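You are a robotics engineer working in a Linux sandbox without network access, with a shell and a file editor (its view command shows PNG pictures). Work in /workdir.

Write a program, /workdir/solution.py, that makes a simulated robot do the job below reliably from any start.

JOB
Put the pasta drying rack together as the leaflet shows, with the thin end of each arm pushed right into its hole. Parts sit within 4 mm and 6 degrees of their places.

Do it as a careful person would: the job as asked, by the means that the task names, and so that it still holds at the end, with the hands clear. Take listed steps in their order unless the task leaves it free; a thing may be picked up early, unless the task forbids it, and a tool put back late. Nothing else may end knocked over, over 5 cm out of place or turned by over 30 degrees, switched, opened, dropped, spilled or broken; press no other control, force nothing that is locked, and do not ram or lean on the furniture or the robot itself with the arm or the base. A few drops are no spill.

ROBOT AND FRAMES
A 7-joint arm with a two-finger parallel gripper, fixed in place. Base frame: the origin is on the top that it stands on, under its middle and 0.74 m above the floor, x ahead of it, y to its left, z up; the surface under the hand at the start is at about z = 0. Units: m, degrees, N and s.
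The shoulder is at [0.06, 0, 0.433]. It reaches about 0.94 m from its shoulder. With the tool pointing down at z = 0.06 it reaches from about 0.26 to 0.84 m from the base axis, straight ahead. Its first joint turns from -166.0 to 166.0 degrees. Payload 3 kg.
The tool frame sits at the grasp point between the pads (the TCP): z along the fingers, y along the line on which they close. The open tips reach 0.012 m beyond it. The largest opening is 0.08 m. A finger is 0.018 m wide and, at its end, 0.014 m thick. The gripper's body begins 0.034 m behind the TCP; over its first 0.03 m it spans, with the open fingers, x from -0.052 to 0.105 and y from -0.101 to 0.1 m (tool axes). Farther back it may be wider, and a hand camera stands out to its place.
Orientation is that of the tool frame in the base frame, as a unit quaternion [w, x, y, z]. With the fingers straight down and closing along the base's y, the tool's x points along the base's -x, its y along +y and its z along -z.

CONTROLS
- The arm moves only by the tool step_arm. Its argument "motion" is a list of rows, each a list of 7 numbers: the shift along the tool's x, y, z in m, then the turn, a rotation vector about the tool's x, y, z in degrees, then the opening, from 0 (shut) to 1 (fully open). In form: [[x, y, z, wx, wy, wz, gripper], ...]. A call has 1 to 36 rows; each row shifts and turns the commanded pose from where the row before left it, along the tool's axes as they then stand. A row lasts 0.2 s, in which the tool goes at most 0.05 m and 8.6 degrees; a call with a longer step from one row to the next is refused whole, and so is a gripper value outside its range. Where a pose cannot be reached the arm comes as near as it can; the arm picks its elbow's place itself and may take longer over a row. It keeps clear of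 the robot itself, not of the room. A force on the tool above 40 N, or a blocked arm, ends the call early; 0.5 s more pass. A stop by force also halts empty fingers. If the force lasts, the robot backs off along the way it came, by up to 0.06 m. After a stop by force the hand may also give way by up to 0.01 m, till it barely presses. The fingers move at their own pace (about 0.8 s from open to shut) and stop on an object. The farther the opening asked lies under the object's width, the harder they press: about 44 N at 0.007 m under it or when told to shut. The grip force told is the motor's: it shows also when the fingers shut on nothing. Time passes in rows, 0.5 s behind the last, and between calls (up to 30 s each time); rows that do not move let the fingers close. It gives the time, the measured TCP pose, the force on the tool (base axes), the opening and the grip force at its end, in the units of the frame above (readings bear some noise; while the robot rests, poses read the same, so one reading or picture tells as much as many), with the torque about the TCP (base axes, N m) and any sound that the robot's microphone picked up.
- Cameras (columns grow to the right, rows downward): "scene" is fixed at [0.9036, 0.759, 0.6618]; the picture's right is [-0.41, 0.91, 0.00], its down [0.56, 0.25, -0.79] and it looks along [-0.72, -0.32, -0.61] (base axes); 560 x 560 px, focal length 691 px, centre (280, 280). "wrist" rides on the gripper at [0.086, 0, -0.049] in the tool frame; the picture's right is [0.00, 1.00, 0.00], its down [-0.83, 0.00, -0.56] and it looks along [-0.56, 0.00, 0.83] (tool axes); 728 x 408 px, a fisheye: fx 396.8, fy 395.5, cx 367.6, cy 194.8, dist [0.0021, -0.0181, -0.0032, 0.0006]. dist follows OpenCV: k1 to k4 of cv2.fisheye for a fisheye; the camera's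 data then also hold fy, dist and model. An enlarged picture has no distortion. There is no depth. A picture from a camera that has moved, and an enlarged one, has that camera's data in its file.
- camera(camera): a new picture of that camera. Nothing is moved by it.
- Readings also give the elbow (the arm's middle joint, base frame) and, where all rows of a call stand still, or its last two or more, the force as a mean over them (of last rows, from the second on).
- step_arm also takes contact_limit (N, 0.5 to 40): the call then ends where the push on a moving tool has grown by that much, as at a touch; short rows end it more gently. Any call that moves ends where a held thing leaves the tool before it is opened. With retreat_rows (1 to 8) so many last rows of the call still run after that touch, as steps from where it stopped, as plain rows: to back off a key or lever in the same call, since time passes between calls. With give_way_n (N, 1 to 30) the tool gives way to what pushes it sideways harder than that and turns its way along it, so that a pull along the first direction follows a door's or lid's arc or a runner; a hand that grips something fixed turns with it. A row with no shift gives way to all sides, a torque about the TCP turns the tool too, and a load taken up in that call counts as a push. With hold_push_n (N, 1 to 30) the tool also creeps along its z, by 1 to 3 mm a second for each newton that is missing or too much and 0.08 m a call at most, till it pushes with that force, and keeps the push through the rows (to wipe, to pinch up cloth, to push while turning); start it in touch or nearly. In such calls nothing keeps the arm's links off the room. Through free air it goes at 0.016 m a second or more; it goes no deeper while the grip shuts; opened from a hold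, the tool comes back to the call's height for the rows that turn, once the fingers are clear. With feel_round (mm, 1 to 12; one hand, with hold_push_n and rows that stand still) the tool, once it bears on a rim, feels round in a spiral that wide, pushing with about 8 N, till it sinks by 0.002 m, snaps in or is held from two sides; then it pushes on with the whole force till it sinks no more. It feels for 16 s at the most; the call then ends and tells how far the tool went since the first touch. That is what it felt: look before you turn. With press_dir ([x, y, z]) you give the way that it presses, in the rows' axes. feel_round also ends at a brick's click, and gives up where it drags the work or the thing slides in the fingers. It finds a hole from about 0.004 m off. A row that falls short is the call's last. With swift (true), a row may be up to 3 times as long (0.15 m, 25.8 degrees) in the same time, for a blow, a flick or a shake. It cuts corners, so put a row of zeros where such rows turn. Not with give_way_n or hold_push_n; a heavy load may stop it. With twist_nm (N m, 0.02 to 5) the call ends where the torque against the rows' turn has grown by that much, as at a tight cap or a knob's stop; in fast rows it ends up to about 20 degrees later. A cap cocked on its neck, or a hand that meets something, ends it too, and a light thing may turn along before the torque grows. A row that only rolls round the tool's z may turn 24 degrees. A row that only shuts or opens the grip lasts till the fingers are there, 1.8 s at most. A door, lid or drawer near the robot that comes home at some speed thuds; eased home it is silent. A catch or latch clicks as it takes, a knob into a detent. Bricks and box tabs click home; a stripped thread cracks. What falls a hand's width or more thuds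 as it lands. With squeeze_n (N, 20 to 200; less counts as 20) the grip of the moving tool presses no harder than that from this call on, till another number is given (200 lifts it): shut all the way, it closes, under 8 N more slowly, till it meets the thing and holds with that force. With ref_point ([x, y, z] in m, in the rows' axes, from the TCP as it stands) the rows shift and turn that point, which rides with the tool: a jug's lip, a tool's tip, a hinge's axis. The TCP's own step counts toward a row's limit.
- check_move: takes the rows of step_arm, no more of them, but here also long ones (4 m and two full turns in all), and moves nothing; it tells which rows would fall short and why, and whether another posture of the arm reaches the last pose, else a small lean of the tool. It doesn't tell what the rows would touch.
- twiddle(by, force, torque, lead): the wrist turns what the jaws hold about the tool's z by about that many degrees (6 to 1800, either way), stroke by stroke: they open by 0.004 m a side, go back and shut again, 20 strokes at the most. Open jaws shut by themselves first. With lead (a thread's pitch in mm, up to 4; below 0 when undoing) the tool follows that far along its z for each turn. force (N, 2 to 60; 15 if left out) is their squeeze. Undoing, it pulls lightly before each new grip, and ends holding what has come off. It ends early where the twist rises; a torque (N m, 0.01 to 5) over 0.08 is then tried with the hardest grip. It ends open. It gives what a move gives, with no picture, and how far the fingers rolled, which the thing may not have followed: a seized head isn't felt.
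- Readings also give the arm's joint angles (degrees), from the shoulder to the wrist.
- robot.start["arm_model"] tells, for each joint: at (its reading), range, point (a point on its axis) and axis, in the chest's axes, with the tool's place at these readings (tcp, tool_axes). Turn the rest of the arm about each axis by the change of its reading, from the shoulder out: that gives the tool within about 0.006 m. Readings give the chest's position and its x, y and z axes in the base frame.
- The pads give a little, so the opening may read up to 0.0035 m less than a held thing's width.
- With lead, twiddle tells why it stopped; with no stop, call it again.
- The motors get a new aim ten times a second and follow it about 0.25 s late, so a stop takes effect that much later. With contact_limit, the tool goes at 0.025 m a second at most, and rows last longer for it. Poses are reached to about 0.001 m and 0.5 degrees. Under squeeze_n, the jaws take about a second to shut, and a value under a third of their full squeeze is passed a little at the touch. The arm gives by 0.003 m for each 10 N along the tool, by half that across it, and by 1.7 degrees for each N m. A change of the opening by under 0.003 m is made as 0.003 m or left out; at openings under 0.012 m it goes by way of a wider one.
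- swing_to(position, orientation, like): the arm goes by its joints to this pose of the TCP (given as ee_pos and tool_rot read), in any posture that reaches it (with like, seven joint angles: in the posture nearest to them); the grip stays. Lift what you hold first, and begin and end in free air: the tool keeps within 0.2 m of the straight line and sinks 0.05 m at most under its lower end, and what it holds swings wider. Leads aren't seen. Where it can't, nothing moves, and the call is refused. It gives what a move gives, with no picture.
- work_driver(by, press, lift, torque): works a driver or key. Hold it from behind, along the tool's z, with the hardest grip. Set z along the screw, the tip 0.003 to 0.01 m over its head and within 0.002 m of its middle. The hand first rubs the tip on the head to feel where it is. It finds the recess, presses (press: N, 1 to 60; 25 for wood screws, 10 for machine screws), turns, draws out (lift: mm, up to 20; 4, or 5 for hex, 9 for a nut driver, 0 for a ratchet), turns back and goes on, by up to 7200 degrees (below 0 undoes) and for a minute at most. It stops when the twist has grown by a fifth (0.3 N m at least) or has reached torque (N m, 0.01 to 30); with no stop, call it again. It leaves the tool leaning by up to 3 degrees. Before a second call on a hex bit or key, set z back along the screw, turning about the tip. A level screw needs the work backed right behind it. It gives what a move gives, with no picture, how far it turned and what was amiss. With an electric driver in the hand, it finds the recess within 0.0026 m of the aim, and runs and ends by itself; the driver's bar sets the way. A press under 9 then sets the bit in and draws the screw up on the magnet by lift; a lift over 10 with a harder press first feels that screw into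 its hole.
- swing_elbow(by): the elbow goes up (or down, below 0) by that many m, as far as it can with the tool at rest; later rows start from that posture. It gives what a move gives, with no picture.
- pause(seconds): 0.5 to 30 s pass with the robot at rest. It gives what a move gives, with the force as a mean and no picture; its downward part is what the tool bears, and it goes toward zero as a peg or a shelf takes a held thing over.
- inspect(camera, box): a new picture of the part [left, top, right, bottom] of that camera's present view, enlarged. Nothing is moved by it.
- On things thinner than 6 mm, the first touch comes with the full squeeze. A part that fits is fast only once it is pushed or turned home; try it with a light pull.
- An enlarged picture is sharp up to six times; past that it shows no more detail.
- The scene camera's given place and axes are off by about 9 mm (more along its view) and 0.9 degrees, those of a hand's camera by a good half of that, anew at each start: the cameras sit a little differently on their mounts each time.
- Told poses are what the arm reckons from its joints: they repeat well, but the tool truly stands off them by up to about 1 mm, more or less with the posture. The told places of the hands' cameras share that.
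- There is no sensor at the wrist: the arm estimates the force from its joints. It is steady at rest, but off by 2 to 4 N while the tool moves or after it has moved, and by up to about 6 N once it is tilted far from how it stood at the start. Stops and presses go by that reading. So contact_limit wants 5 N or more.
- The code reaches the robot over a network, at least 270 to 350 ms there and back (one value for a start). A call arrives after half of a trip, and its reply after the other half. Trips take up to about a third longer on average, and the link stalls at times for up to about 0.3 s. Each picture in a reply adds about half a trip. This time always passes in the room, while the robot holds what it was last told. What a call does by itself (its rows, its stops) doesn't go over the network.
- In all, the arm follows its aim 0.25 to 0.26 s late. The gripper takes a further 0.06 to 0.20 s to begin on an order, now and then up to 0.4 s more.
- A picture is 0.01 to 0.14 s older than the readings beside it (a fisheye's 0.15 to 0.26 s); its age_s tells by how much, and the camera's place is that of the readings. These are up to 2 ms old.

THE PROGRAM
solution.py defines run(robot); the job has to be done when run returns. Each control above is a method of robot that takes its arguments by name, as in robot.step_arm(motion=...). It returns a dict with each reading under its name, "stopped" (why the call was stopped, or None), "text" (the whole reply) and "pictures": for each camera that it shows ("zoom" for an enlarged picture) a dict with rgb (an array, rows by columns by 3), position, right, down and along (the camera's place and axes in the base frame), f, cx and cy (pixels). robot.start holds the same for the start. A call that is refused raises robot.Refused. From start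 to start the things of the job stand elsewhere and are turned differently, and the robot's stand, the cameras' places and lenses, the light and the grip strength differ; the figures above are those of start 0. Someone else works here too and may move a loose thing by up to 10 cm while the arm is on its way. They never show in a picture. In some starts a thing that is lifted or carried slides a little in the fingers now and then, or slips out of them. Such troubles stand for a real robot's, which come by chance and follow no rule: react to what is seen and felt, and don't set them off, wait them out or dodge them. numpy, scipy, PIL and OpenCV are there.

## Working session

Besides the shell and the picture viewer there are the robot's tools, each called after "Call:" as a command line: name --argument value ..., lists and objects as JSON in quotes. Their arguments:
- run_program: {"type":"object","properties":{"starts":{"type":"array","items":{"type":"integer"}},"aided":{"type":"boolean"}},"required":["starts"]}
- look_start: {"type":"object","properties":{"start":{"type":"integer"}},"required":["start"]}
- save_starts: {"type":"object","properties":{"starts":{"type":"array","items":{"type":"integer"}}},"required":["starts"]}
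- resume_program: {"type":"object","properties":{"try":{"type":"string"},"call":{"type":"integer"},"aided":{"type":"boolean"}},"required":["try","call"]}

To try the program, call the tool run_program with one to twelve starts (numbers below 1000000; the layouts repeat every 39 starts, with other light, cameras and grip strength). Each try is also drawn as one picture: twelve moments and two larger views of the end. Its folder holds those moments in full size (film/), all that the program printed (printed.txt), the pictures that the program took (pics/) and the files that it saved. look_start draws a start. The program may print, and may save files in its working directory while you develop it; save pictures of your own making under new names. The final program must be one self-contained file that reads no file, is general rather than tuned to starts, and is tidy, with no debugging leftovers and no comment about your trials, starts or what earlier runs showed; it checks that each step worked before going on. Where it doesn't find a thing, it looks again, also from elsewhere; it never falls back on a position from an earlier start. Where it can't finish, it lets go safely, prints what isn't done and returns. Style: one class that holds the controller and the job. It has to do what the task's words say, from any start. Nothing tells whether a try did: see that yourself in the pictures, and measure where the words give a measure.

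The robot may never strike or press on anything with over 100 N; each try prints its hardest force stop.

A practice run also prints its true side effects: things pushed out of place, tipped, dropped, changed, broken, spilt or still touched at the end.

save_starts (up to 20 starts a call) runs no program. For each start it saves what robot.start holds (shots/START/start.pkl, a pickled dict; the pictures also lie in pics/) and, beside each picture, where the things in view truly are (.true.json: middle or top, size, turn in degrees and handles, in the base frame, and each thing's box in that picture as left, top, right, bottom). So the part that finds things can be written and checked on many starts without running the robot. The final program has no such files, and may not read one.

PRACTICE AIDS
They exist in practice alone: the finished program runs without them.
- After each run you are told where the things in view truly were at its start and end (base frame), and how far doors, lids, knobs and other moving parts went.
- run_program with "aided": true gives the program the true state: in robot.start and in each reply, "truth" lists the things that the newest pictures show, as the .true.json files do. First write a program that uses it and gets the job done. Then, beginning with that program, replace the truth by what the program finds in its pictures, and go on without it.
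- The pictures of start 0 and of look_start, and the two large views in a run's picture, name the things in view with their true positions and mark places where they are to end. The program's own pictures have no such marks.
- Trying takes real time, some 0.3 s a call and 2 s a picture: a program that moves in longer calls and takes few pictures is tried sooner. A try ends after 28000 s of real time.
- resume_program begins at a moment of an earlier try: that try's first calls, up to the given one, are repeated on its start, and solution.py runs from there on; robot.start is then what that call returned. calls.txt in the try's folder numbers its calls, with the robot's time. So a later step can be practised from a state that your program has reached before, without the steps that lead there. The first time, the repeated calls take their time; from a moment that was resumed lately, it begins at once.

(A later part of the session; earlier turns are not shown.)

```bash
cd /workdir && wc -l src/*.py && cat src/a_head.py src/b_motion.py
```

```text
  240 src/a_head.py
  271 src/b_motion.py
  160 src/c_vision.py
  137 src/d_find.py
  151 src/e_stock.py
  172 src/f_hands.py
  297 src/g_job.py
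 1428 total
"""Puts the pasta drying rack together in the leaflet's order.

The post goes into the foot, the head onto the post, then come the four arms
that run square to the foot's sides and last the four diagonal ones.

Poses are 4 x 4 matrices in the base frame unless they are named otherwise.
Lengths are in m, joint angles in radians and all other angles in degrees.
"""
import contextlib
import functools
import itertools

import cv2
import numpy as np
from scipy.sparse.csgraph import dijkstra
from scipy.spatial.transform import Rotation

X, Y, Z = np.eye(3)


def unit(v):
    return v / (np.linalg.norm(v, axis=-1, keepdims=True) + 1e-12)


def pose(rotation=np.eye(3), place=(0, 0, 0)):
    result = np.eye(4)
    result[:3, :3], result[:3, 3] = rotation, place
    return result


def shift(*place):
    return pose(place=np.hstack(place))


def turn(axis, degrees):
    return pose(cv2.Rodrigues(np.radians(degrees) * np.asarray(axis, float))[0])


def nudge(six):
    """The pose for a shift and a rotation vector in radians."""
    return pose(cv2.Rodrigues(np.asarray(six[3:], float))[0], six[:3])


def axes(place, x, z):
    """The pose at a place with that z axis, and its x axis as near to x as can be."""
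    z = unit(z)
    y = unit(np.cross(z, x))
    return pose(np.column_stack([np.cross(y, z), y, z]), place)


def apply(frame, points):
    return np.asarray(points) @ frame[:3, :3].T + frame[:3, 3]


def heading(v):
    return np.degrees(np.arctan2(v[1], v[0]))


def gap(a, b):
    """Distance and angle between two poses."""
    angle = Rotation.from_matrix(a[:3, :3].T @ b[:3, :3]).magnitude()
    return np.linalg.norm(a[:3, 3] - b[:3, 3]), np.degrees(angle)


def between(a, b, step, degrees):
    """Evenly spaced poses on the straight way from a to b, without a."""
    distance, angle = gap(a, b)
    count = int(max(1, np.ceil(distance / step - 1e-6), np.ceil(angle / degrees - 1e-6)))
    spin = Rotation.from_matrix(a[:3, :3].T @ b[:3, :3]).as_rotvec()
    return [pose(a[:3, :3] @ cv2.Rodrigues(spin * t)[0], a[:3, 3] + t * (b[:3, 3] - a[:3, 3]))
            for t in np.arange(1, count + 1) / count]


def ramp(value, none, full):
    return np.clip((value - none) / (full - none), 0, 1)


def prism(sides, *levels):
    """Corners of a convex body round z, from (distance of its faces, height) pairs."""
    a = 2 * np.pi * (np.arange(sides) + 0.5) / sides
    ring = np.column_stack([np.cos(a), np.sin(a), 0 * a]) / np.cos(np.pi / sides)
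    return np.vstack([radius * ring + height * Z for radius, height in levels])


def block(half, radius, middle=(0, 0, 0)):
    """Corners of a box with rounded edges."""
    signs = np.array(list(itertools.product((-1, 1), repeat=3)))
    ways = unit(np.array([w for w in itertools.product(range(3), repeat=3) if max(w) == 2], float))
    return (signs[:, None] * (np.array(half) - radius + radius * ways)).reshape(-1, 3) + middle


def rim(x, y, width, weights):
    """Four strips round a rectangle, for a pattern."""
    return [(strip, weights) for strip in ((-x, x, y, y + width), (-x, x, -y - width, -y),
                                           (x, x + width, -y, y), (-x - width, -x, -y, y))]


def balls(radius, first, last=None, count=1):
    """A row of spheres, as x, y, z, radius."""
    return [(*p, radius) for p in np.linspace(first, first if last is None else last, count)]


# The kit. The foot's and the head's frames lie in their undersides, the post's in
# its middle and an arm's in its thin tip; z runs along the post, and toward that tip.
KIT = {'foot': 1, 'post': 1, 'head': 1, 'arm': 8}
BOARD_HALF, BOARD_TOP = (0.33, 0.15), 0.012
RAIL_TOP, RAILS_Y = 0.024, (-0.09, 0.0)
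FOOT_HALF, FOOT_HEIGHT = 0.088, 0.034
POST_HALF, POST_REACH, TENON_HALF, TENON = 0.013, 0.114, 0.008, 0.024
HEAD_HALF, HEAD_HEIGHT, HOLE_HEIGHT, HOLE_SLOPE = 0.029, 0.047, 0.0368, 2.0
ARM_RADIUS, ARM_LENGTH, PIN_RADIUS, PIN = 0.005, 0.1695, 0.004, 0.0172

# Each part as convex pieces, for finding its outline in a picture.
SHAPES = {
    'board': [block((*BOARD_HALF, BOARD_TOP / 2), 0.002, Z * BOARD_TOP / 2)],
    'foot': [block((FOOT_HALF, FOOT_HALF, FOOT_HEIGHT / 2), 0.003, Z * FOOT_HEIGHT / 2)],
    'post': [block((POST_HALF, POST_HALF, POST_REACH - TENON), 0.002),
             prism(4, (TENON_HALF - 0.0015, -POST_REACH), (TENON_HALF, 0.0015 - POST_REACH),
                   (TENON_HALF, POST_REACH - 0.0015), (TENON_HALF - 0.0015, POST_REACH))],
    'head': [prism(8, (HEAD_HALF - 0.0015, 0), (HEAD_HALF, 0.0015),
                   (HEAD_HALF, HEAD_HEIGHT - 0.0015), (HEAD_HALF - 0.0015, HEAD_HEIGHT))],
    'arm': [prism(24, (ARM_RADIUS - 0.001, -ARM_LENGTH), (ARM_RADIUS, 0.001 - ARM_LENGTH),
                  (ARM_RADIUS, -PIN)),
            prism(24, (PIN_RADIUS, -PIN), (PIN_RADIUS, -0.0012), (PIN_RADIUS - 0.0012, 0))],
}

# Flat faces within that outline whose rims show from near by.
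FACES = {'head': [prism(8, (HEAD_HALF - 0.0015, HEAD_HEIGHT))]}

# Each part as boxes (frame, half sizes, padding) where it is in the way, and as spheres when held.
BOXES = {
    'foot': [(shift(Z * FOOT_HEIGHT / 2), (FOOT_HALF, FOOT_HALF, FOOT_HEIGHT / 2), 0)],
    'post': [(np.eye(4), (POST_HALF, POST_HALF, POST_REACH), 0)],
    'head': [(shift(Z * HEAD_HEIGHT / 2) @ turn(Z, 45 * k), (HEAD_HALF, 0.012, HEAD_HEIGHT / 2), 0)
             for k in range(4)],
    'arm': [(shift(-Z * ARM_LENGTH / 2), (0, 0, ARM_LENGTH / 2 - 0.003), ARM_RADIUS)],
}
LOADS = {
    'post': balls(0.018, -0.1 * Z, 0.1 * Z, 11),
    'head': balls(0.034, 0.021 * Z, 0.026 * Z, 2),
    'arm': balls(0.006, -0.165 * Z, -0.005 * Z, 21),
}

# What each thing looks like from above: rectangles (x from, x to, y from, y to), each with
# what speaks for and against it there, as weights of table, board, pale and dark wood.
PALE, DARK = np.eye(4)[2:]
PATTERNS = {
    'board': [((-0.33, 0.33, -0.15, 0.15), (-1, 1, 0, 0)), ((-0.29, 0.29, -0.13, 0.04), (PALE + DARK) / 2)]
    + rim(0.335, 0.155, 0.035, (0.1, -0.1, 0, 0)),
    'foot': [((-0.085, 0.085, -0.085, 0.085), DARK)] + rim(0.092, 0.092, 0.012, -DARK / 4),
    'post': [((-0.11, 0.11, -0.011, 0.011), PALE)] + rim(0.118, 0.018, 0.012, -PALE / 3),
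    'head': [((-0.022, 0.022, -0.022, 0.022), DARK)] + rim(0.035, 0.035, 0.01, -DARK / 4),
    'arm': [((-0.082, 0.082, -0.003, 0.003), PALE)] + rim(0.087, 0.007, 0.005, -PALE / 4),
}
# The height at which each pattern is sought, the size of the cells and the angles to try.
SEARCHES = {'board': (0.012, 0.008, range(0, 360, 3)), 'foot': (0.046, 0.004, range(0, 90, 2)),
            'post': (0.03, 0.003, range(0, 180, 3)), 'head': (0.045, 0.003, range(0, 90, 30)),
            'arm': (0.025, 0.002, range(0, 180, 2))}
# How far a part that was seen lying may be off, along and about its own axes.
SPREADS = {'board': (0.01, 0.01, 0.0002, 0.02, 0.02, 2), 'foot': (0.01, 0.01, 0.0002, 0.02, 0.02, 3),
           'head': (0.006, 0.006, 0.0003, 0.1, 0.1, 6), 'post': (0.00005, 0.005, 0.005, 3, 0.02, 0.02),
           'arm': (0.00005, 0.005, 0.005, 3, 0.02, 0), 'aslant': (0.004, 0.005, 0.005, 3, 2, 0),
           'in hole': (0.001, 0.001, 0.001, 2, 2, 0)}

# The robot as spheres: the links by the joint that carries them, measured from the
# shoulder with the arm straight up, and the hand in the tool frame.
UPRIGHT = np.radians([0, 0, 0, 0, 0, 180, 0])
LINKS = {
    2: balls(0.065, (0, 0, 0.12), (0, 0, 0.22), 3) + balls(0.06, (0.08, 0.055, 0.316)),
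    3: balls(0.06, (0.08, -0.055, 0.316), (0.08, 0, 0.316), 2)
    + balls(0.06, (0.05, -0.03, 0.37), (0, 0, 0.43), 2),
    4: balls(0.058, (0, 0, 0.47), (0, 0.03, 0.53), 3) + balls(0.036, (0, 0.075, 0.56), (0, 0.092, 0.65), 4)
    + balls(0.053, (0, 0.08, 0.7), (0, 0.03, 0.7), 3),
    5: balls(0.053, (0, -0.005, 0.7), (0.088, 0, 0.7), 4) + balls(0.048, (0.088, 0, 0.738), (0.088, 0, 0.67), 3),
}
HAND = (balls(0.046, (0, 0, -0.155), (0, 0, -0.135), 2)
        + balls(0.028, (-0.018, -0.066, -0.133), (0.018, -0.066, -0.133), 2)
        + balls(0.014, (0, 0.06, -0.125), (0, 0.1, -0.12), 3)
        + balls(0.027, (0, -0.078, -0.092), (0, 0.078, -0.092), 6)
        + balls(0.025, (0, -0.08, -0.068), (0, 0.08, -0.068), 7)
        + balls(0.013, (-0.007, -0.089, -0.049), (-0.007, 0.089, -0.049), 12)
        + balls(0.013, (0.007, -0.089, -0.049), (0.007, 0.089, -0.049), 12)
        + balls(0.021, (-0.04, 0, -0.061), (-0.04, 0, -0.076), 2)
        + balls(0.013, (0.04, 0, -0.092), (0.075, 0, -0.078), 3) + balls(0.022, (0.097, 0, -0.067)))
FINGER = ([(x, y, z, 0.0045) for x in (-0.005, 0.005) for y in (0.004, 0.01) for z in (0.0075, 0, -0.007)]
          + [(x, y, 0.011, 0.001) for x in (-0.008, 0.008) for y in (0.001, 0.013)]
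          + balls(0.0105, (0, 0.012, -0.017), (0, 0.016, -0.029), 2))
FINGER_BOXES = [(0.007, 0.002, (0.0095, 0.007, 0.01)), (0.014, -0.022, (0.0105, 0.013, 0.016))]
FULL_OPENING = 0.08
SIGHT = 30  # from the tool's z to the middle of the view that the fingers leave free
MOUNT_SPREAD = (0.006, 0.006, 0.009, 0.6, 0.6, 0.6)

# For each part the opening with which it is approached and its width between the pads.
OPENINGS = {'post': 0.044, 'head': FULL_OPENING, 'arm': 0.022}
WIDTHS = {'post': 2 * POST_HALF, 'head': 2 * HEAD_HALF, 'arm': 2 * ARM_RADIUS}
ROLLS = (0, 10, -10, 25, -25, 45, -45)  # of the hand about an arm that it puts in
ENTRY_SLOPE = 4.0  # a little steeper than the hole, which tips up as the post gives
SAG = 500  # degrees that a free arm hangs for each m that it stands out
SEATED = 0.0015  # the widest gap between the head and the shoulder of an arm that is right in
HEAD_SEEN = 0.8  # how well the head's outline has to lie on edges
# Where a tenon is tried, one after another, round the place where its socket seems to be.
POKES = 0.0025 * np.array([(0, 0), (1, 0), (-1, 0), (0, 1), (0, -1), (2, 0), (-2, 0), (1, 1), (-1, -1), (1, -1), (-1, 1)])
WARMTH_WEIGHT = 800
RELAY_COST = 20
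# Where the camera looks, one after another, for the parts: x and y on the board, the
# distance, and the way that the hand faces with the leeway in that.
OUTLOOKS = [(0, -0.01, 0.46, 90, 0), (-0.17, -0.04, 0.33, 0, 0), (0.17, -0.04, 0.33, 0, 0),
            (0, -0.2, 0.4, 90, 180), (-0.3, -0.2, 0.35, 90, 180), (0.3, -0.2, 0.35, 90, 180),
            (0.35, 0.05, 0.35, 90, 180), (-0.35, 0.05, 0.35, 90, 180), (0, 0.08, 0.4, 90, 180)]


def middle_of(kind, place):
    return apply(place, BOXES[kind][0][0][:3, 3])


class RackBuilder:
    """Drives the robot through the job."""

    def __init__(self, robot):
        self.robot = robot
        self.random = np.random.default_rng(0)
        self.held = None
        self.read(robot.start)
        self.aim = self.tool.copy()
        self.opening = FULL_OPENING
        self.model_arm(robot.start)
        self.lens = self.keep(robot.start['pictures']['wrist'])
        self.wrist = np.linalg.inv(self.tool) @ self.lens['frame']
        self.mount = np.eye(4)
        self.board = None
        self.parts = {}
        self.loose_arms = []
        self.filled = set()
        self.fixed = set()
        self.bare = []
        self.standing_out = {}
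        self.source = self.way_out = None
        self.misfits = 0
        self.next_hole = None
        self.stale = True

    # ---- The arm's kinematics ----

    def model_arm(self, start):
        model, chest = start['arm_model'], np.array(start['chest position'])
        self.reference, self.limits = np.radians(model['at']), np.radians(model['range'])
        self.pivots, self.hinges = np.array(model['point']) + chest, unit(np.array(model['axis']))
        self.twists = np.zeros((7, 4, 4))
        for twist, pivot, hinge in zip(self.twists, self.pivots, self.hinges):
            twist[:3, :3], twist[:3, 3] = np.cross(np.eye(3), hinge), np.cross(pivot, hinge)
        self.flange = axes(np.array(model['tcp']) + chest, *np.array(model['tool_axes'])[[0, 2]])
        upright = self.links(UPRIGHT[None])[0]
        self.link_balls = {
            joint: np.c_[apply(np.linalg.inv(upright[joint]), np.array(row)[:, :3] + self.pivots[1]),
                         np.array(row)[:, 3]]
            for joint, row in LINKS.items()}

    def links(self, postures):
        """How each link is moved from the reference posture."""
        angle = (postures - self.reference)[..., None, None]
        moves = np.eye(4) + np.sin(angle) * self.twists + (1 - np.cos(angle)) * (self.twists @ self.twists)
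        for joint in range(1, 7):
            moves[:, joint] = moves[:, joint - 1] @ moves[:, joint]
        return moves

    def forward(self, postures):
        """The tool's poses and Jacobians."""
        moves = self.links(postures)
        tools = moves[:, 6] @ self.flange
        hinges = (moves[..., :3, :3] @ self.hinges[..., None])[..., 0]
        pivots = (moves[..., :3, :3] @ self.pivots[..., None])[..., 0] + moves[..., :3, 3]
        columns = np.concatenate([np.cross(hinges, tools[:, None, :3, 3] - pivots), hinges], 2)
        return tools, columns.transpose(0, 2, 1)

    def solve(self, targets, postures, rounds, spare):
        """Moves postures to the targets by the least joint motion, as the robot does."""
        low, high = self.limits[:, 0] + spare, self.limits[:, 1] - spare
        for _ in range(rounds):
            tools, jacobian = self.forward(postures)
            spin = Rotation.from_matrix(targets[:, :3, :3] @ tools[:, :3, :3].transpose(0, 2, 1))
            error = np.c_[targets[:, :3, 3] - tools[:, :3, 3], spin.as_rotvec()]
            normal = jacobian @ jacobian.transpose(0, 2, 1) + 1e-4 * np.eye(6)
            step = (jacobian.transpose(0, 2, 1) @ np.linalg.solve(normal, error[..., None]))[..., 0]
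            step /= np.maximum(1, np.abs(step).max(1, keepdims=True) / 0.4)
            postures = np.clip(postures + step, low, high)
        return postures, np.linalg.norm(error * [1, 1, 1, 0.1, 0.1, 0.1], axis=1) < 5e-4

    # ---- What is in the way ----

    @staticmethod
    def boxes(things, margin=0):
        """The boxes, as (frame, half sizes, padding), of things given as (kind, pose)."""
        return [(place @ frame, half, padding + margin)
                for kind, place in things for frame, half, padding in BOXES[kind]]

    def things(self):
        """The parts whose places are known, as (kind, pose)."""
        arms = self.loose_arms + [self.seat(hole) for hole in self.filled]
        return list(self.parts.items()) + [('arm', arm) for arm in arms]

    def home(self, kind):
        """Where the post or the head belongs."""
        height = POST_REACH - TENON if kind == 'post' else 2 * (POST_REACH - TENON)
        return self.parts['foot'] @ shift(Z * (FOOT_HEIGHT + height))

    def seat(self, hole, slope=HOLE_SLOPE, out=0):
        """Where the arm of that hole belongs. The even holes lie square to the foot's sides."""
        mouth = self.parts['head'] @ turn(Z, 45 * hole) @ shift(HEAD_HALF, 0, HOLE_HEIGHT)
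        return mouth @ turn(Y, -90 - slope) @ shift((PIN - out) * Z)

    def rails(self):
        """The boxes of the notched strips on which the arms are laid out."""
        return [(self.board @ shift(side * 0.2125, y, 0.0195), (0.086, 0.006, 0.0075), 0)
                for side in (-1, 1) for y in RAILS_Y]

    def obstacles(self):
        boxes = [(shift(0, 0, -0.5), (3, 3, 0.5), -0.001),
                 (shift(-0.03, 0.04, 0.05), (0.185, 0.2, 0.05), 0),
                 (shift(-0.165, 0.15, 0.7), (0, 0, 0.7), 0.06)]
        if self.board is not None:
            # Behind the board stand the leaflet, cloths and the wall.
            near = [(np.eye(4), (*BOARD_HALF, BOARD_TOP), -0.001),
                    (shift(-0.27, 0.168, 0) @ turn(X, 56) @ shift(0, 0.16, -0.1), (0.3, 0.16, 0.1), 0),
                    (shift(0.17, 0.3, 0), (0.16, 0.1, 0.03), 0.02),
                    (shift(0.17, 0.3, 0), (0.1, 0.04, 0.08), 0.035),
                    (shift(0, 0.9, 0), (3, 0.5, 3), 0)]
            boxes += [(self.board @ frame, half, padding) for frame, half, padding in near] + self.rails()
        return boxes + self.boxes(self.things())

    def clearance(self, postures, opening=None, loaded=True, boxes=None):
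        """The least room round the robot and its load; the upper links count as a little thicker."""
        finger = np.array(FINGER) + [0, (self.opening if opening is None else opening) / 2, 0, 0]
        hand = np.vstack([np.array(HAND) + [0, 0, 0, 0.003], finger, finger * [1, -1, 1, 1]])
        if self.held and loaded:
            load = np.array(LOADS[self.held[0]])
            hand = np.vstack([hand, np.c_[apply(self.held[1], load[:, :3]), load[:, 3]]])
        rows = {joint: row + [0, 0, 0, 0.01] for joint, row in self.link_balls.items()}
        rows[6] = np.c_[apply(self.flange, hand[:, :3]), hand[:, 3]]
        moves = self.links(postures)
        centres = np.concatenate([moves[:, joint, :3, :3] @ row[:, :3].T + moves[:, joint, :3, 3:]
                                  for joint, row in rows.items()], 2).astype(np.float32)
        radii = np.concatenate([row[:, 3] for row in rows.values()]).astype(np.float32)
        far_end = len(rows[2]) + len(rows[3])
        trunk = centres[:, :, far_end:] - self.pivots[1][:, None]
        trunk[:, 2] = np.maximum(trunk[:, 2] - 0.1, 0)
        return np.minimum((np.linalg.norm(trunk, axis=1) - 0.13 - radii[far_end:]).min(1),
                          self.room(centres, radii, self.obstacles() if boxes is None else boxes))

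    @staticmethod
    def room(centres, radii, boxes):
        """For each of several sets of spheres (centres as columns), the least distance to the boxes."""
        room = np.full(len(centres), np.inf)
        for frame, half, padding in boxes:
            back = np.linalg.inv(frame).astype(np.float32)
            out = np.abs(back[:3, :3] @ centres + back[:3, 3:]) - np.float32(half)[:, None]
            distance = np.sqrt((np.maximum(out, 0) ** 2).sum(1)) + np.minimum(out.max(1), 0)
            room = np.minimum(room, (distance - radii).min(1) - padding)
        return room

    # ---- Planning ----

    def seeds(self, tool):
        """Postures to start from, with the elbow and the wrist to either side."""
        bearing = heading(tool[:3, 3] - 0.2 * tool[:3, 2])
        roll = (bearing + 180 - heading(np.cross(tool[:3, 1], -Z)) + 225) % 360 - 225
        guesses = [(bearing + side, 20, -side, 115, 0, 50, last) for side in (0, -35, 35, -70, 70)
                   for last in (roll, roll + 360 * (1 if roll < -45 else -1)) if -290 < last < 200]
        return np.vstack([np.clip(np.radians(guesses), *self.limits.T), self.joints])

    def choose(self, strokes, costs, opening=None, least=0.001, loaded=1):
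        """Ranks ways to run one of several strokes (equally long lists of tool poses).

        Returns (stroke's number, posture at its first pose, cost), best first. The load
        is minded on the first `loaded` poses only.
        """
        strokes = np.array(strokes)
        seeds = [self.seeds(stroke[0]) for stroke in strokes]
        which = np.repeat(np.arange(len(strokes)), [len(s) for s in seeds])
        postures, good = self.solve(strokes[which, 0], np.vstack(seeds), 25, 0.12)
        which, first = which[good], postures[good]
        postures, room, ease = first, np.full(len(first), np.inf), np.full(len(first), np.inf)
        for k in range(strokes.shape[1]):
            if not len(which):
                return []
            postures, good = self.solve(strokes[which, k], postures, 6, 0.07)
            here = self.clearance(postures, opening, k < loaded)
            room = np.minimum(room, here)
            stiffness = np.linalg.svd(self.forward(postures)[1], compute_uv=False)[:, -1]
            spare = np.minimum(postures - self.limits[:, 0], self.limits[:, 1] - postures).min(1)
            ease = np.minimum(ease, np.minimum(stiffness / 0.12, spare / 0.35))
            good &= (here > (max(least, 0.008) if k == 0 else least)) & (ease > 0.2) & (postures[:, 5] < 2.3)
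            which, first, postures, room, ease = (a[good] for a in (which, first, postures, room, ease))
        cost = (np.asarray(costs)[which] + 2 * (1 - np.minimum(room / 0.012, 1)) ** 2
                + 3 * (1 - np.minimum(ease, 1)) ** 2 + 0.08 * np.linalg.norm(first - self.joints, axis=1)
                + 0.15 * first[:, 2] ** 2 + 0.05 * first[:, 4] ** 2)
        return [(which[k], first[k], cost[k]) for k in np.argsort(cost)]

    def route(self, goal):
        """Postures through which straight joint motions lead to the goal, or None."""
        ends = np.array([self.joints, goal])
        end_room = self.clearance(ends)
        end_places = self.forward(ends)[0][:, :3, 3]

        def is_free(a, b, wanted):
            postures = np.linspace(a, b, 2 + int(np.abs(a - b) @ [36, 36, 30, 24, 12, 12, 8]))
            away = np.linalg.norm(self.forward(postures)[0][:, None, :3, 3] - end_places, axis=2)
            needed = np.minimum(wanted, (np.minimum(end_room, wanted) - 0.003 + 0.08 * away).min(1))
            return (self.clearance(postures[::6]) > needed[::6]).all() and (self.clearance(postures) > needed).all()

        for wanted, count in ((0.03, 200), (0.015, 400), (0.006, 600)):
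            if is_free(*ends, wanted):
                return [goal]
            share = np.clip(self.random.uniform(-0.5, 1.5, (count, 1)), 0, 1)
            size = self.random.uniform(0.1, 1, (count, 1))
            scatter = self.random.normal([0, -0.35, 0, -0.1, 0, 0, 0], [0.4, 0.3, 0.3, 0.3, 0.3, 0.3, 0.3], (count, 7))
            nodes = np.clip(ends[0] + share * (ends[1] - ends[0]) + size * scatter,
                            self.limits[:, 0] + 0.1, self.limits[:, 1] - 0.1)
            nodes = np.vstack([ends, nodes[(self.clearance(nodes) > wanted) & (nodes[:, 5] < 2.2)]])
            lengths = np.linalg.norm((nodes[:, None] - nodes) * [1, 1, 0.8, 0.8, 0.4, 0.4, 0.3], axis=2) + 0.25
            lengths = lengths ** 1.3
            checked = set()
            while len(checked) < 2 * count:
                before = dijkstra(lengths, indices=1, return_predecessors=True)[1]
                if before[0] < 0:
                    break
                path = [0]
                while path[-1] != 1:
                    path.append(before[path[-1]])
                for a, b in zip(path, path[1:]):
                    if (a, b) not in checked:
                        checked.add((a, b))
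                        if not is_free(nodes[a], nodes[b], wanted):
                            lengths[a, b] = lengths[b, a] = np.inf
                            break
                else:
                    return list(nodes[path[1:]])
        return None

    # ---- Moving ----

    def read(self, reply):
        w, x, y, z = reply['tool_rot']
        self.tool = pose(Rotation.from_quat([x, y, z, w]).as_matrix(), reply['ee_pos'])
        self.joints = np.radians(reply['joint angles'])
        self.width = reply['grip_width']
        if self.held and self.width < WIDTHS[self.held[0]] - 0.006:
            kind, self.held, self.aim = self.held[0], None, self.tool.copy()
            raise RuntimeError(f'The {kind} slipped out of the fingers.')
        return reply

    def run_rows(self, poses, **options):
        """Commands the tool through the poses. Returns whether it got to the last one."""
        rows, before = [], self.aim
        for target in poses:
            step = np.linalg.inv(before) @ target
            spin = Rotation.from_matrix(step[:3, :3]).as_rotvec(degrees=True)
            rows.append([*step[:3, 3].tolist(), *spin.tolist(), self.opening / FULL_OPENING])
            before = target
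        for k in range(0, len(rows), 36):
            reply = self.read(self.robot.step_arm(motion=rows[k:k + 36], **options))
            if reply['stopped']:
                break
        distance, angle = gap(self.tool, before)
        arrived = not reply['stopped'] and distance < 0.008 and angle < 3
        self.aim = before if arrived else self.tool.copy()
        return arrived

    def glide(self, target, step=0.02, **options):
        return self.run_rows(between(self.aim, target, step, 4) + [target], **options)

    def touch(self, target):
        """Goes to a pose, slowly for the last bit, and stops where it meets something."""
        way = between(self.aim, target, 0.0016, 1.3)
        return self.run_rows(way[2:-6:3] + way[-6:] + [target], contact_limit=8)

    def set_opening(self, opening, **options):
        self.opening = opening
        self.run_rows([self.aim] * 2, **options)

    def swing(self, posture):
        """Goes to a posture by the joints, in pieces that keep the tool near a straight line."""
        places = self.forward(np.linspace(self.joints, posture, 9))[0][:, :3, 3]
        bow = np.linalg.norm(places - np.linspace(places[0], places[-1], 9), axis=1).max()
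        if bow > 0.08 or places[:, 2].min() < places[[0, -1], 2].min() - 0.025:
            return self.swing((self.joints + posture) / 2) and self.swing(posture)
        target = self.forward(posture[None])[0][0]
        x, y, z, w = Rotation.from_matrix(target[:3, :3]).as_quat().tolist()
        try:
            reply = self.read(self.robot.swing_to(position=target[:3, 3].tolist(), orientation=[w, x, y, z],
                                                  like=np.degrees(posture).tolist()))
        except self.robot.Refused:
            return False
        arrived = not reply['stopped'] and gap(self.tool, target)[0] < 0.008
        self.aim = target if arrived else self.tool.copy()
        if reply['stopped']:
            raise RuntimeError('The arm was stopped on its way.')
        return arrived

    def go(self, strokes, costs, travel=None, **options):
        """Takes the tool to the start of the best stroke, with the fingers set to `travel` if given.

        Returns that stroke's number, or None.
        """
        ranked = self.choose(strokes, costs, **options)
        if ranked and travel not in (None, self.opening):
            self.set_opening(travel)
        for number, posture, _ in ranked[:2] + ranked[2::max(1, len(ranked) // 4)]:
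            path = self.route(posture)
            if path is not None and all(self.swing(step) for step in path):
                return number
        return None
```

```bash
cd /workdir && cat src/c_vision.py
```

```text
    # ---- Pictures ----

    def keep(self, picture):
        """Adds the told camera pose, the hand's state and a smoothed copy to a picture."""
        frame = pose(np.column_stack([picture[key] for key in ('right', 'down', 'along')]), picture['position'])
        smooth = cv2.GaussianBlur(picture['rgb'].astype(np.float32), (0, 0), 0.8)
        return dict(picture, frame=frame, smooth=smooth, width=self.width, load=self.held, mounted=True)

    def picture(self):
        return self.keep(self.robot.camera(camera='wrist')['pictures']['wrist'])

    def zoom(self, points, border=0.008):
        """An enlarged wrist picture of the part of the view that shows these points."""
        seen = apply(np.linalg.inv(self.tool @ self.wrist @ self.mount), points)
        pixels = self.project(self.lens, seen)
        size = np.array(self.lens['rgb'].shape[1::-1])
        reach = np.ptp(np.clip(pixels, 0, size), axis=0).max() / 2 + border * self.lens['f'] / seen[:, 2].mean()
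        reach = np.clip(reach, 40, size[1] / 2)
        middle = np.clip((pixels.min(0) + pixels.max(0)) / 2, reach, size - reach)
        box = np.r_[middle - reach, middle + reach].round().astype(int).tolist()
        return self.keep(self.robot.inspect(camera='wrist', box=box)['pictures']['zoom'])

    def eye(self, picture):
        """Where the camera truly stood."""
        return picture['frame'] @ self.mount if picture['mounted'] else picture['frame']

    def hand_in(self, picture):
        return picture['frame'] @ np.linalg.inv(self.wrist)

    @staticmethod
    def project(picture, points):
        """Pixels of points given in the camera's frame."""
        flat = points[..., :2] / np.maximum(points[..., 2:], 1e-4)
        if 'dist' in picture:
            radius = np.linalg.norm(flat, axis=-1, keepdims=True) + 1e-9
            angle = np.arctan(radius)
            flat = flat * angle * np.polyval([*picture['dist'][::-1], 1], angle ** 2) / radius
        return flat * [picture['f'], picture.get('fy', picture['f'])] + [picture['cx'] - 0.5, picture['cy'] - 0.5]

    def in_sight(self, picture, points, boxes=()):
        """Which points lie in the picture with neither the hand nor one of the boxes before them."""
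        eye = self.eye(picture)
        seen = apply(np.linalg.inv(eye), points)
        pixels = self.project(picture, seen)
        clear = (seen[:, 2] > 0.015) & ((pixels > 3) & (pixels < np.array(picture['rgb'].shape[1::-1]) - 4)).all(1)
        boxes = list(boxes)
        if picture['mounted']:
            for side, (y, z, half) in itertools.product((-1, 1), FINGER_BOXES):
                frame = self.hand_in(picture) @ shift(0, side * (picture['width'] / 2 + y), z)
                boxes.append((frame, half, 0.0015))
            if picture['load']:
                kind, grip = picture['load']
                boxes += self.boxes([(kind, self.hand_in(picture) @ grip)], 0.001)
        for frame, half, padding in boxes:
            back = np.linalg.inv(frame)
            origin = apply(back, eye[:3, 3])
            rays = apply(back, points) - origin + 1e-12
            hits = (np.array([-1, 1])[:, None, None] * (np.array(half) + padding) - origin) / rays
            enter, leave = hits.min(0).max(1), hits.max(0).min(1)
            clear &= (enter > leave) | (enter > 1) | (leave < 0)
        return clear

    # ---- Measuring parts by their outlines ----

    def outline(self, picture, kind, place):
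        """Points along a part's outline in its own frame, their normals in the picture, and which are on its rim."""
        view = np.linalg.inv(self.eye(picture)) @ place
        near = np.linalg.norm(view[:3, 3]) < picture['f'] / 4000
        pieces = [apply(view, corners) for corners in SHAPES[kind] + FACES.get(kind, []) * int(near)]
        solids = set(range(len(SHAPES[kind])))
        flats = [np.float32(piece[:, :2] / np.maximum(piece[:, 2:], 0.002)) for piece in pieces]
        hulls = [cv2.convexHull(flat, returnPoints=False).ravel() for flat in flats]
        points, normals, rims = [], [], []
        for k, (piece, hull) in enumerate(zip(pieces, hulls)):
            first, along = piece[hull], piece[np.roll(hull, -1)] - piece[hull]
            lengths = np.linalg.norm(self.project(picture, first + along) - self.project(picture, first), axis=1)
            ends = np.r_[0, np.cumsum(np.minimum(lengths, 3000) + 1e-6)]
            side, share = np.divmod(np.interp(np.arange(2, ends[-1], 5), ends, np.arange(len(ends))), 1)
            side = side.astype(int)
            on = first[side] + share[:, None] * along[side]
            tangent = unit(self.project(picture, on + 1e-4 * unit(along[side])) - self.project(picture, on))
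            outer = np.ones(len(on), bool)
            for other in solids - {k} if k in solids else ():
                ring = flats[other][hulls[other]]
                out = unit((np.roll(ring, -1, 0) - ring)[:, ::-1] * [1, -1])
                outer &= (((on[:, :2] / on[:, 2:])[:, None] - ring) * out).sum(2).max(1) > 2 / picture['f']
            points.append(on[outer])
            normals.append(tangent[outer, ::-1] * [1, -1])
            rims += [k in solids] * outer.sum()
        return apply(np.linalg.inv(view), np.vstack(points)), np.vstack(normals), np.array(rims, bool)

    @staticmethod
    def edges(picture, pixels, normals, reach, on_table):
        """How far along each normal the best edge lies, in pixels, and whether there is one.

        On the pale table an arm's shadow stands out more than the arm, so there the hue counts most.
        """
        steps = np.arange(-reach - 1.5, reach + 1.6, 0.5)
        profile = 0
        for aside in (-1.5, 0, 1.5):
            spots = np.float32(pixels[:, None] + steps[:, None] * normals[:, None]
                               + aside * normals[:, None, ::-1] * [1, -1])
            profile += cv2.remap(picture['smooth'], spots[..., 0], spots[..., 1], cv2.INTER_CUBIC,
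                                 borderMode=cv2.BORDER_REPLICATE) / 3
        warmth = profile[..., 0] - profile[..., 2]
        warmth *= WARMTH_WEIGHT / (profile[..., 0] + profile[..., 2] + 30) if on_table else 1.4
        profile = np.dstack([profile, warmth])
        strength, steps = np.linalg.norm(profile[:, 2:] - profile[:, :-2], axis=2), steps[1:-1]
        left, here, right = strength[:, :-2], strength[:, 1:-1], strength[:, 2:]
        score = here * ((here >= left) & (here > right)) * np.exp(-0.5 * (steps[1:-1] / reach) ** 2)
        best = np.arange(len(pixels)), score.argmax(1)
        bend = np.minimum(left[best] - 2 * here[best] + right[best], -1e-6)
        return steps[1:-1][best[1]] + 0.25 * (left[best] - right[best]) / bend, score[best] > 4

    def fit(self, things, pictures, reach, boxes=(), calibrate=False):
        """Lays the outlines of things on the edges in the pictures.

        Each thing is (kind, guessed pose, spread), the spread being how far the guess may be
        off along and about its own axes (m, degrees). With calibrate, the wrist camera's seat
        is fitted too. Returns for each thing its pose, its support (the share of its outline
        that lies on edges) and how many points of that outline are in sight.
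        """
        spreads = np.array([spread for _, _, spread in things] + [MOUNT_SPREAD], float)
        spreads[:, 3:] = np.radians(spreads[:, 3:])
        spreads = spreads.ravel() * np.repeat([1] * len(things) + [calibrate], 6)
        moves, mount = np.zeros((len(things) + 1, 6)), self.mount
        for reach in [*np.geomspace(reach, 0.0006, 2 + int(np.log2(reach / 0.0004))), 0.0004, 0.0004]:
            rows, misses, support = [], [], np.zeros((len(things), 2))
            for (k, (kind, guess, _)), picture in itertools.product(enumerate(things), pictures):
                place = guess @ nudge(moves[k])
                points, normals, on_rim = self.outline(picture, kind, place)
                shown = self.in_sight(picture, apply(place, points), boxes)
                if shown.sum() < 5:
                    continue
                view = np.linalg.inv(self.eye(picture)) @ place
                points, normals, seen = points[shown], normals[shown], apply(view, points[shown])
                pixels = self.project(picture, seen)
                window = max(2.0, reach * picture['f'] / np.median(np.linalg.norm(seen, axis=1)))
                miss, found = self.edges(picture, pixels, normals, window, kind == 'arm' and guess[2, 3] < BOARD_TOP)
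                support[k] += np.exp(-(2 * miss[found] / window) ** 2).sum(), on_rim[shown].sum()
                slope = np.column_stack([((self.project(picture, seen + 1e-6 * way) - pixels) * normals).sum(1) / 1e-6
                                         for way in np.eye(3)])
                own = slope @ view[:3, :3]
                row = np.zeros((len(miss), len(moves), 6))
                row[:, k] = np.c_[own, np.cross(points, own)]
                row[:, -1] = -np.c_[slope, np.cross(seen, slope)] * picture['mounted']
                rows.append(row[found].reshape(-1, len(spreads)) * spreads / (window / 4))
                misses.append(miss[found] / (window / 4))
            if not rows:
                break
            rows, misses = np.vstack(rows), np.concatenate(misses)
            so_far, step = moves.ravel() / np.maximum(spreads, 1e-12), np.zeros(len(spreads))
            for softness in (4, 2, 1, 1, 1, 1):
                weighted = rows.T * 0.15 / (1 + ((rows @ step - misses) / softness) ** 2)
                step = np.linalg.solve(weighted @ rows + np.eye(len(step)), weighted @ misses - so_far)
            moves += (step * spreads).reshape(-1, 6)
            self.mount = mount @ nudge(moves[-1])
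        return [(guess @ nudge(move), hits / max(count, 30), max(count, 30))
                for (_, guess, _), move, (hits, count) in zip(things, moves, support)]
```

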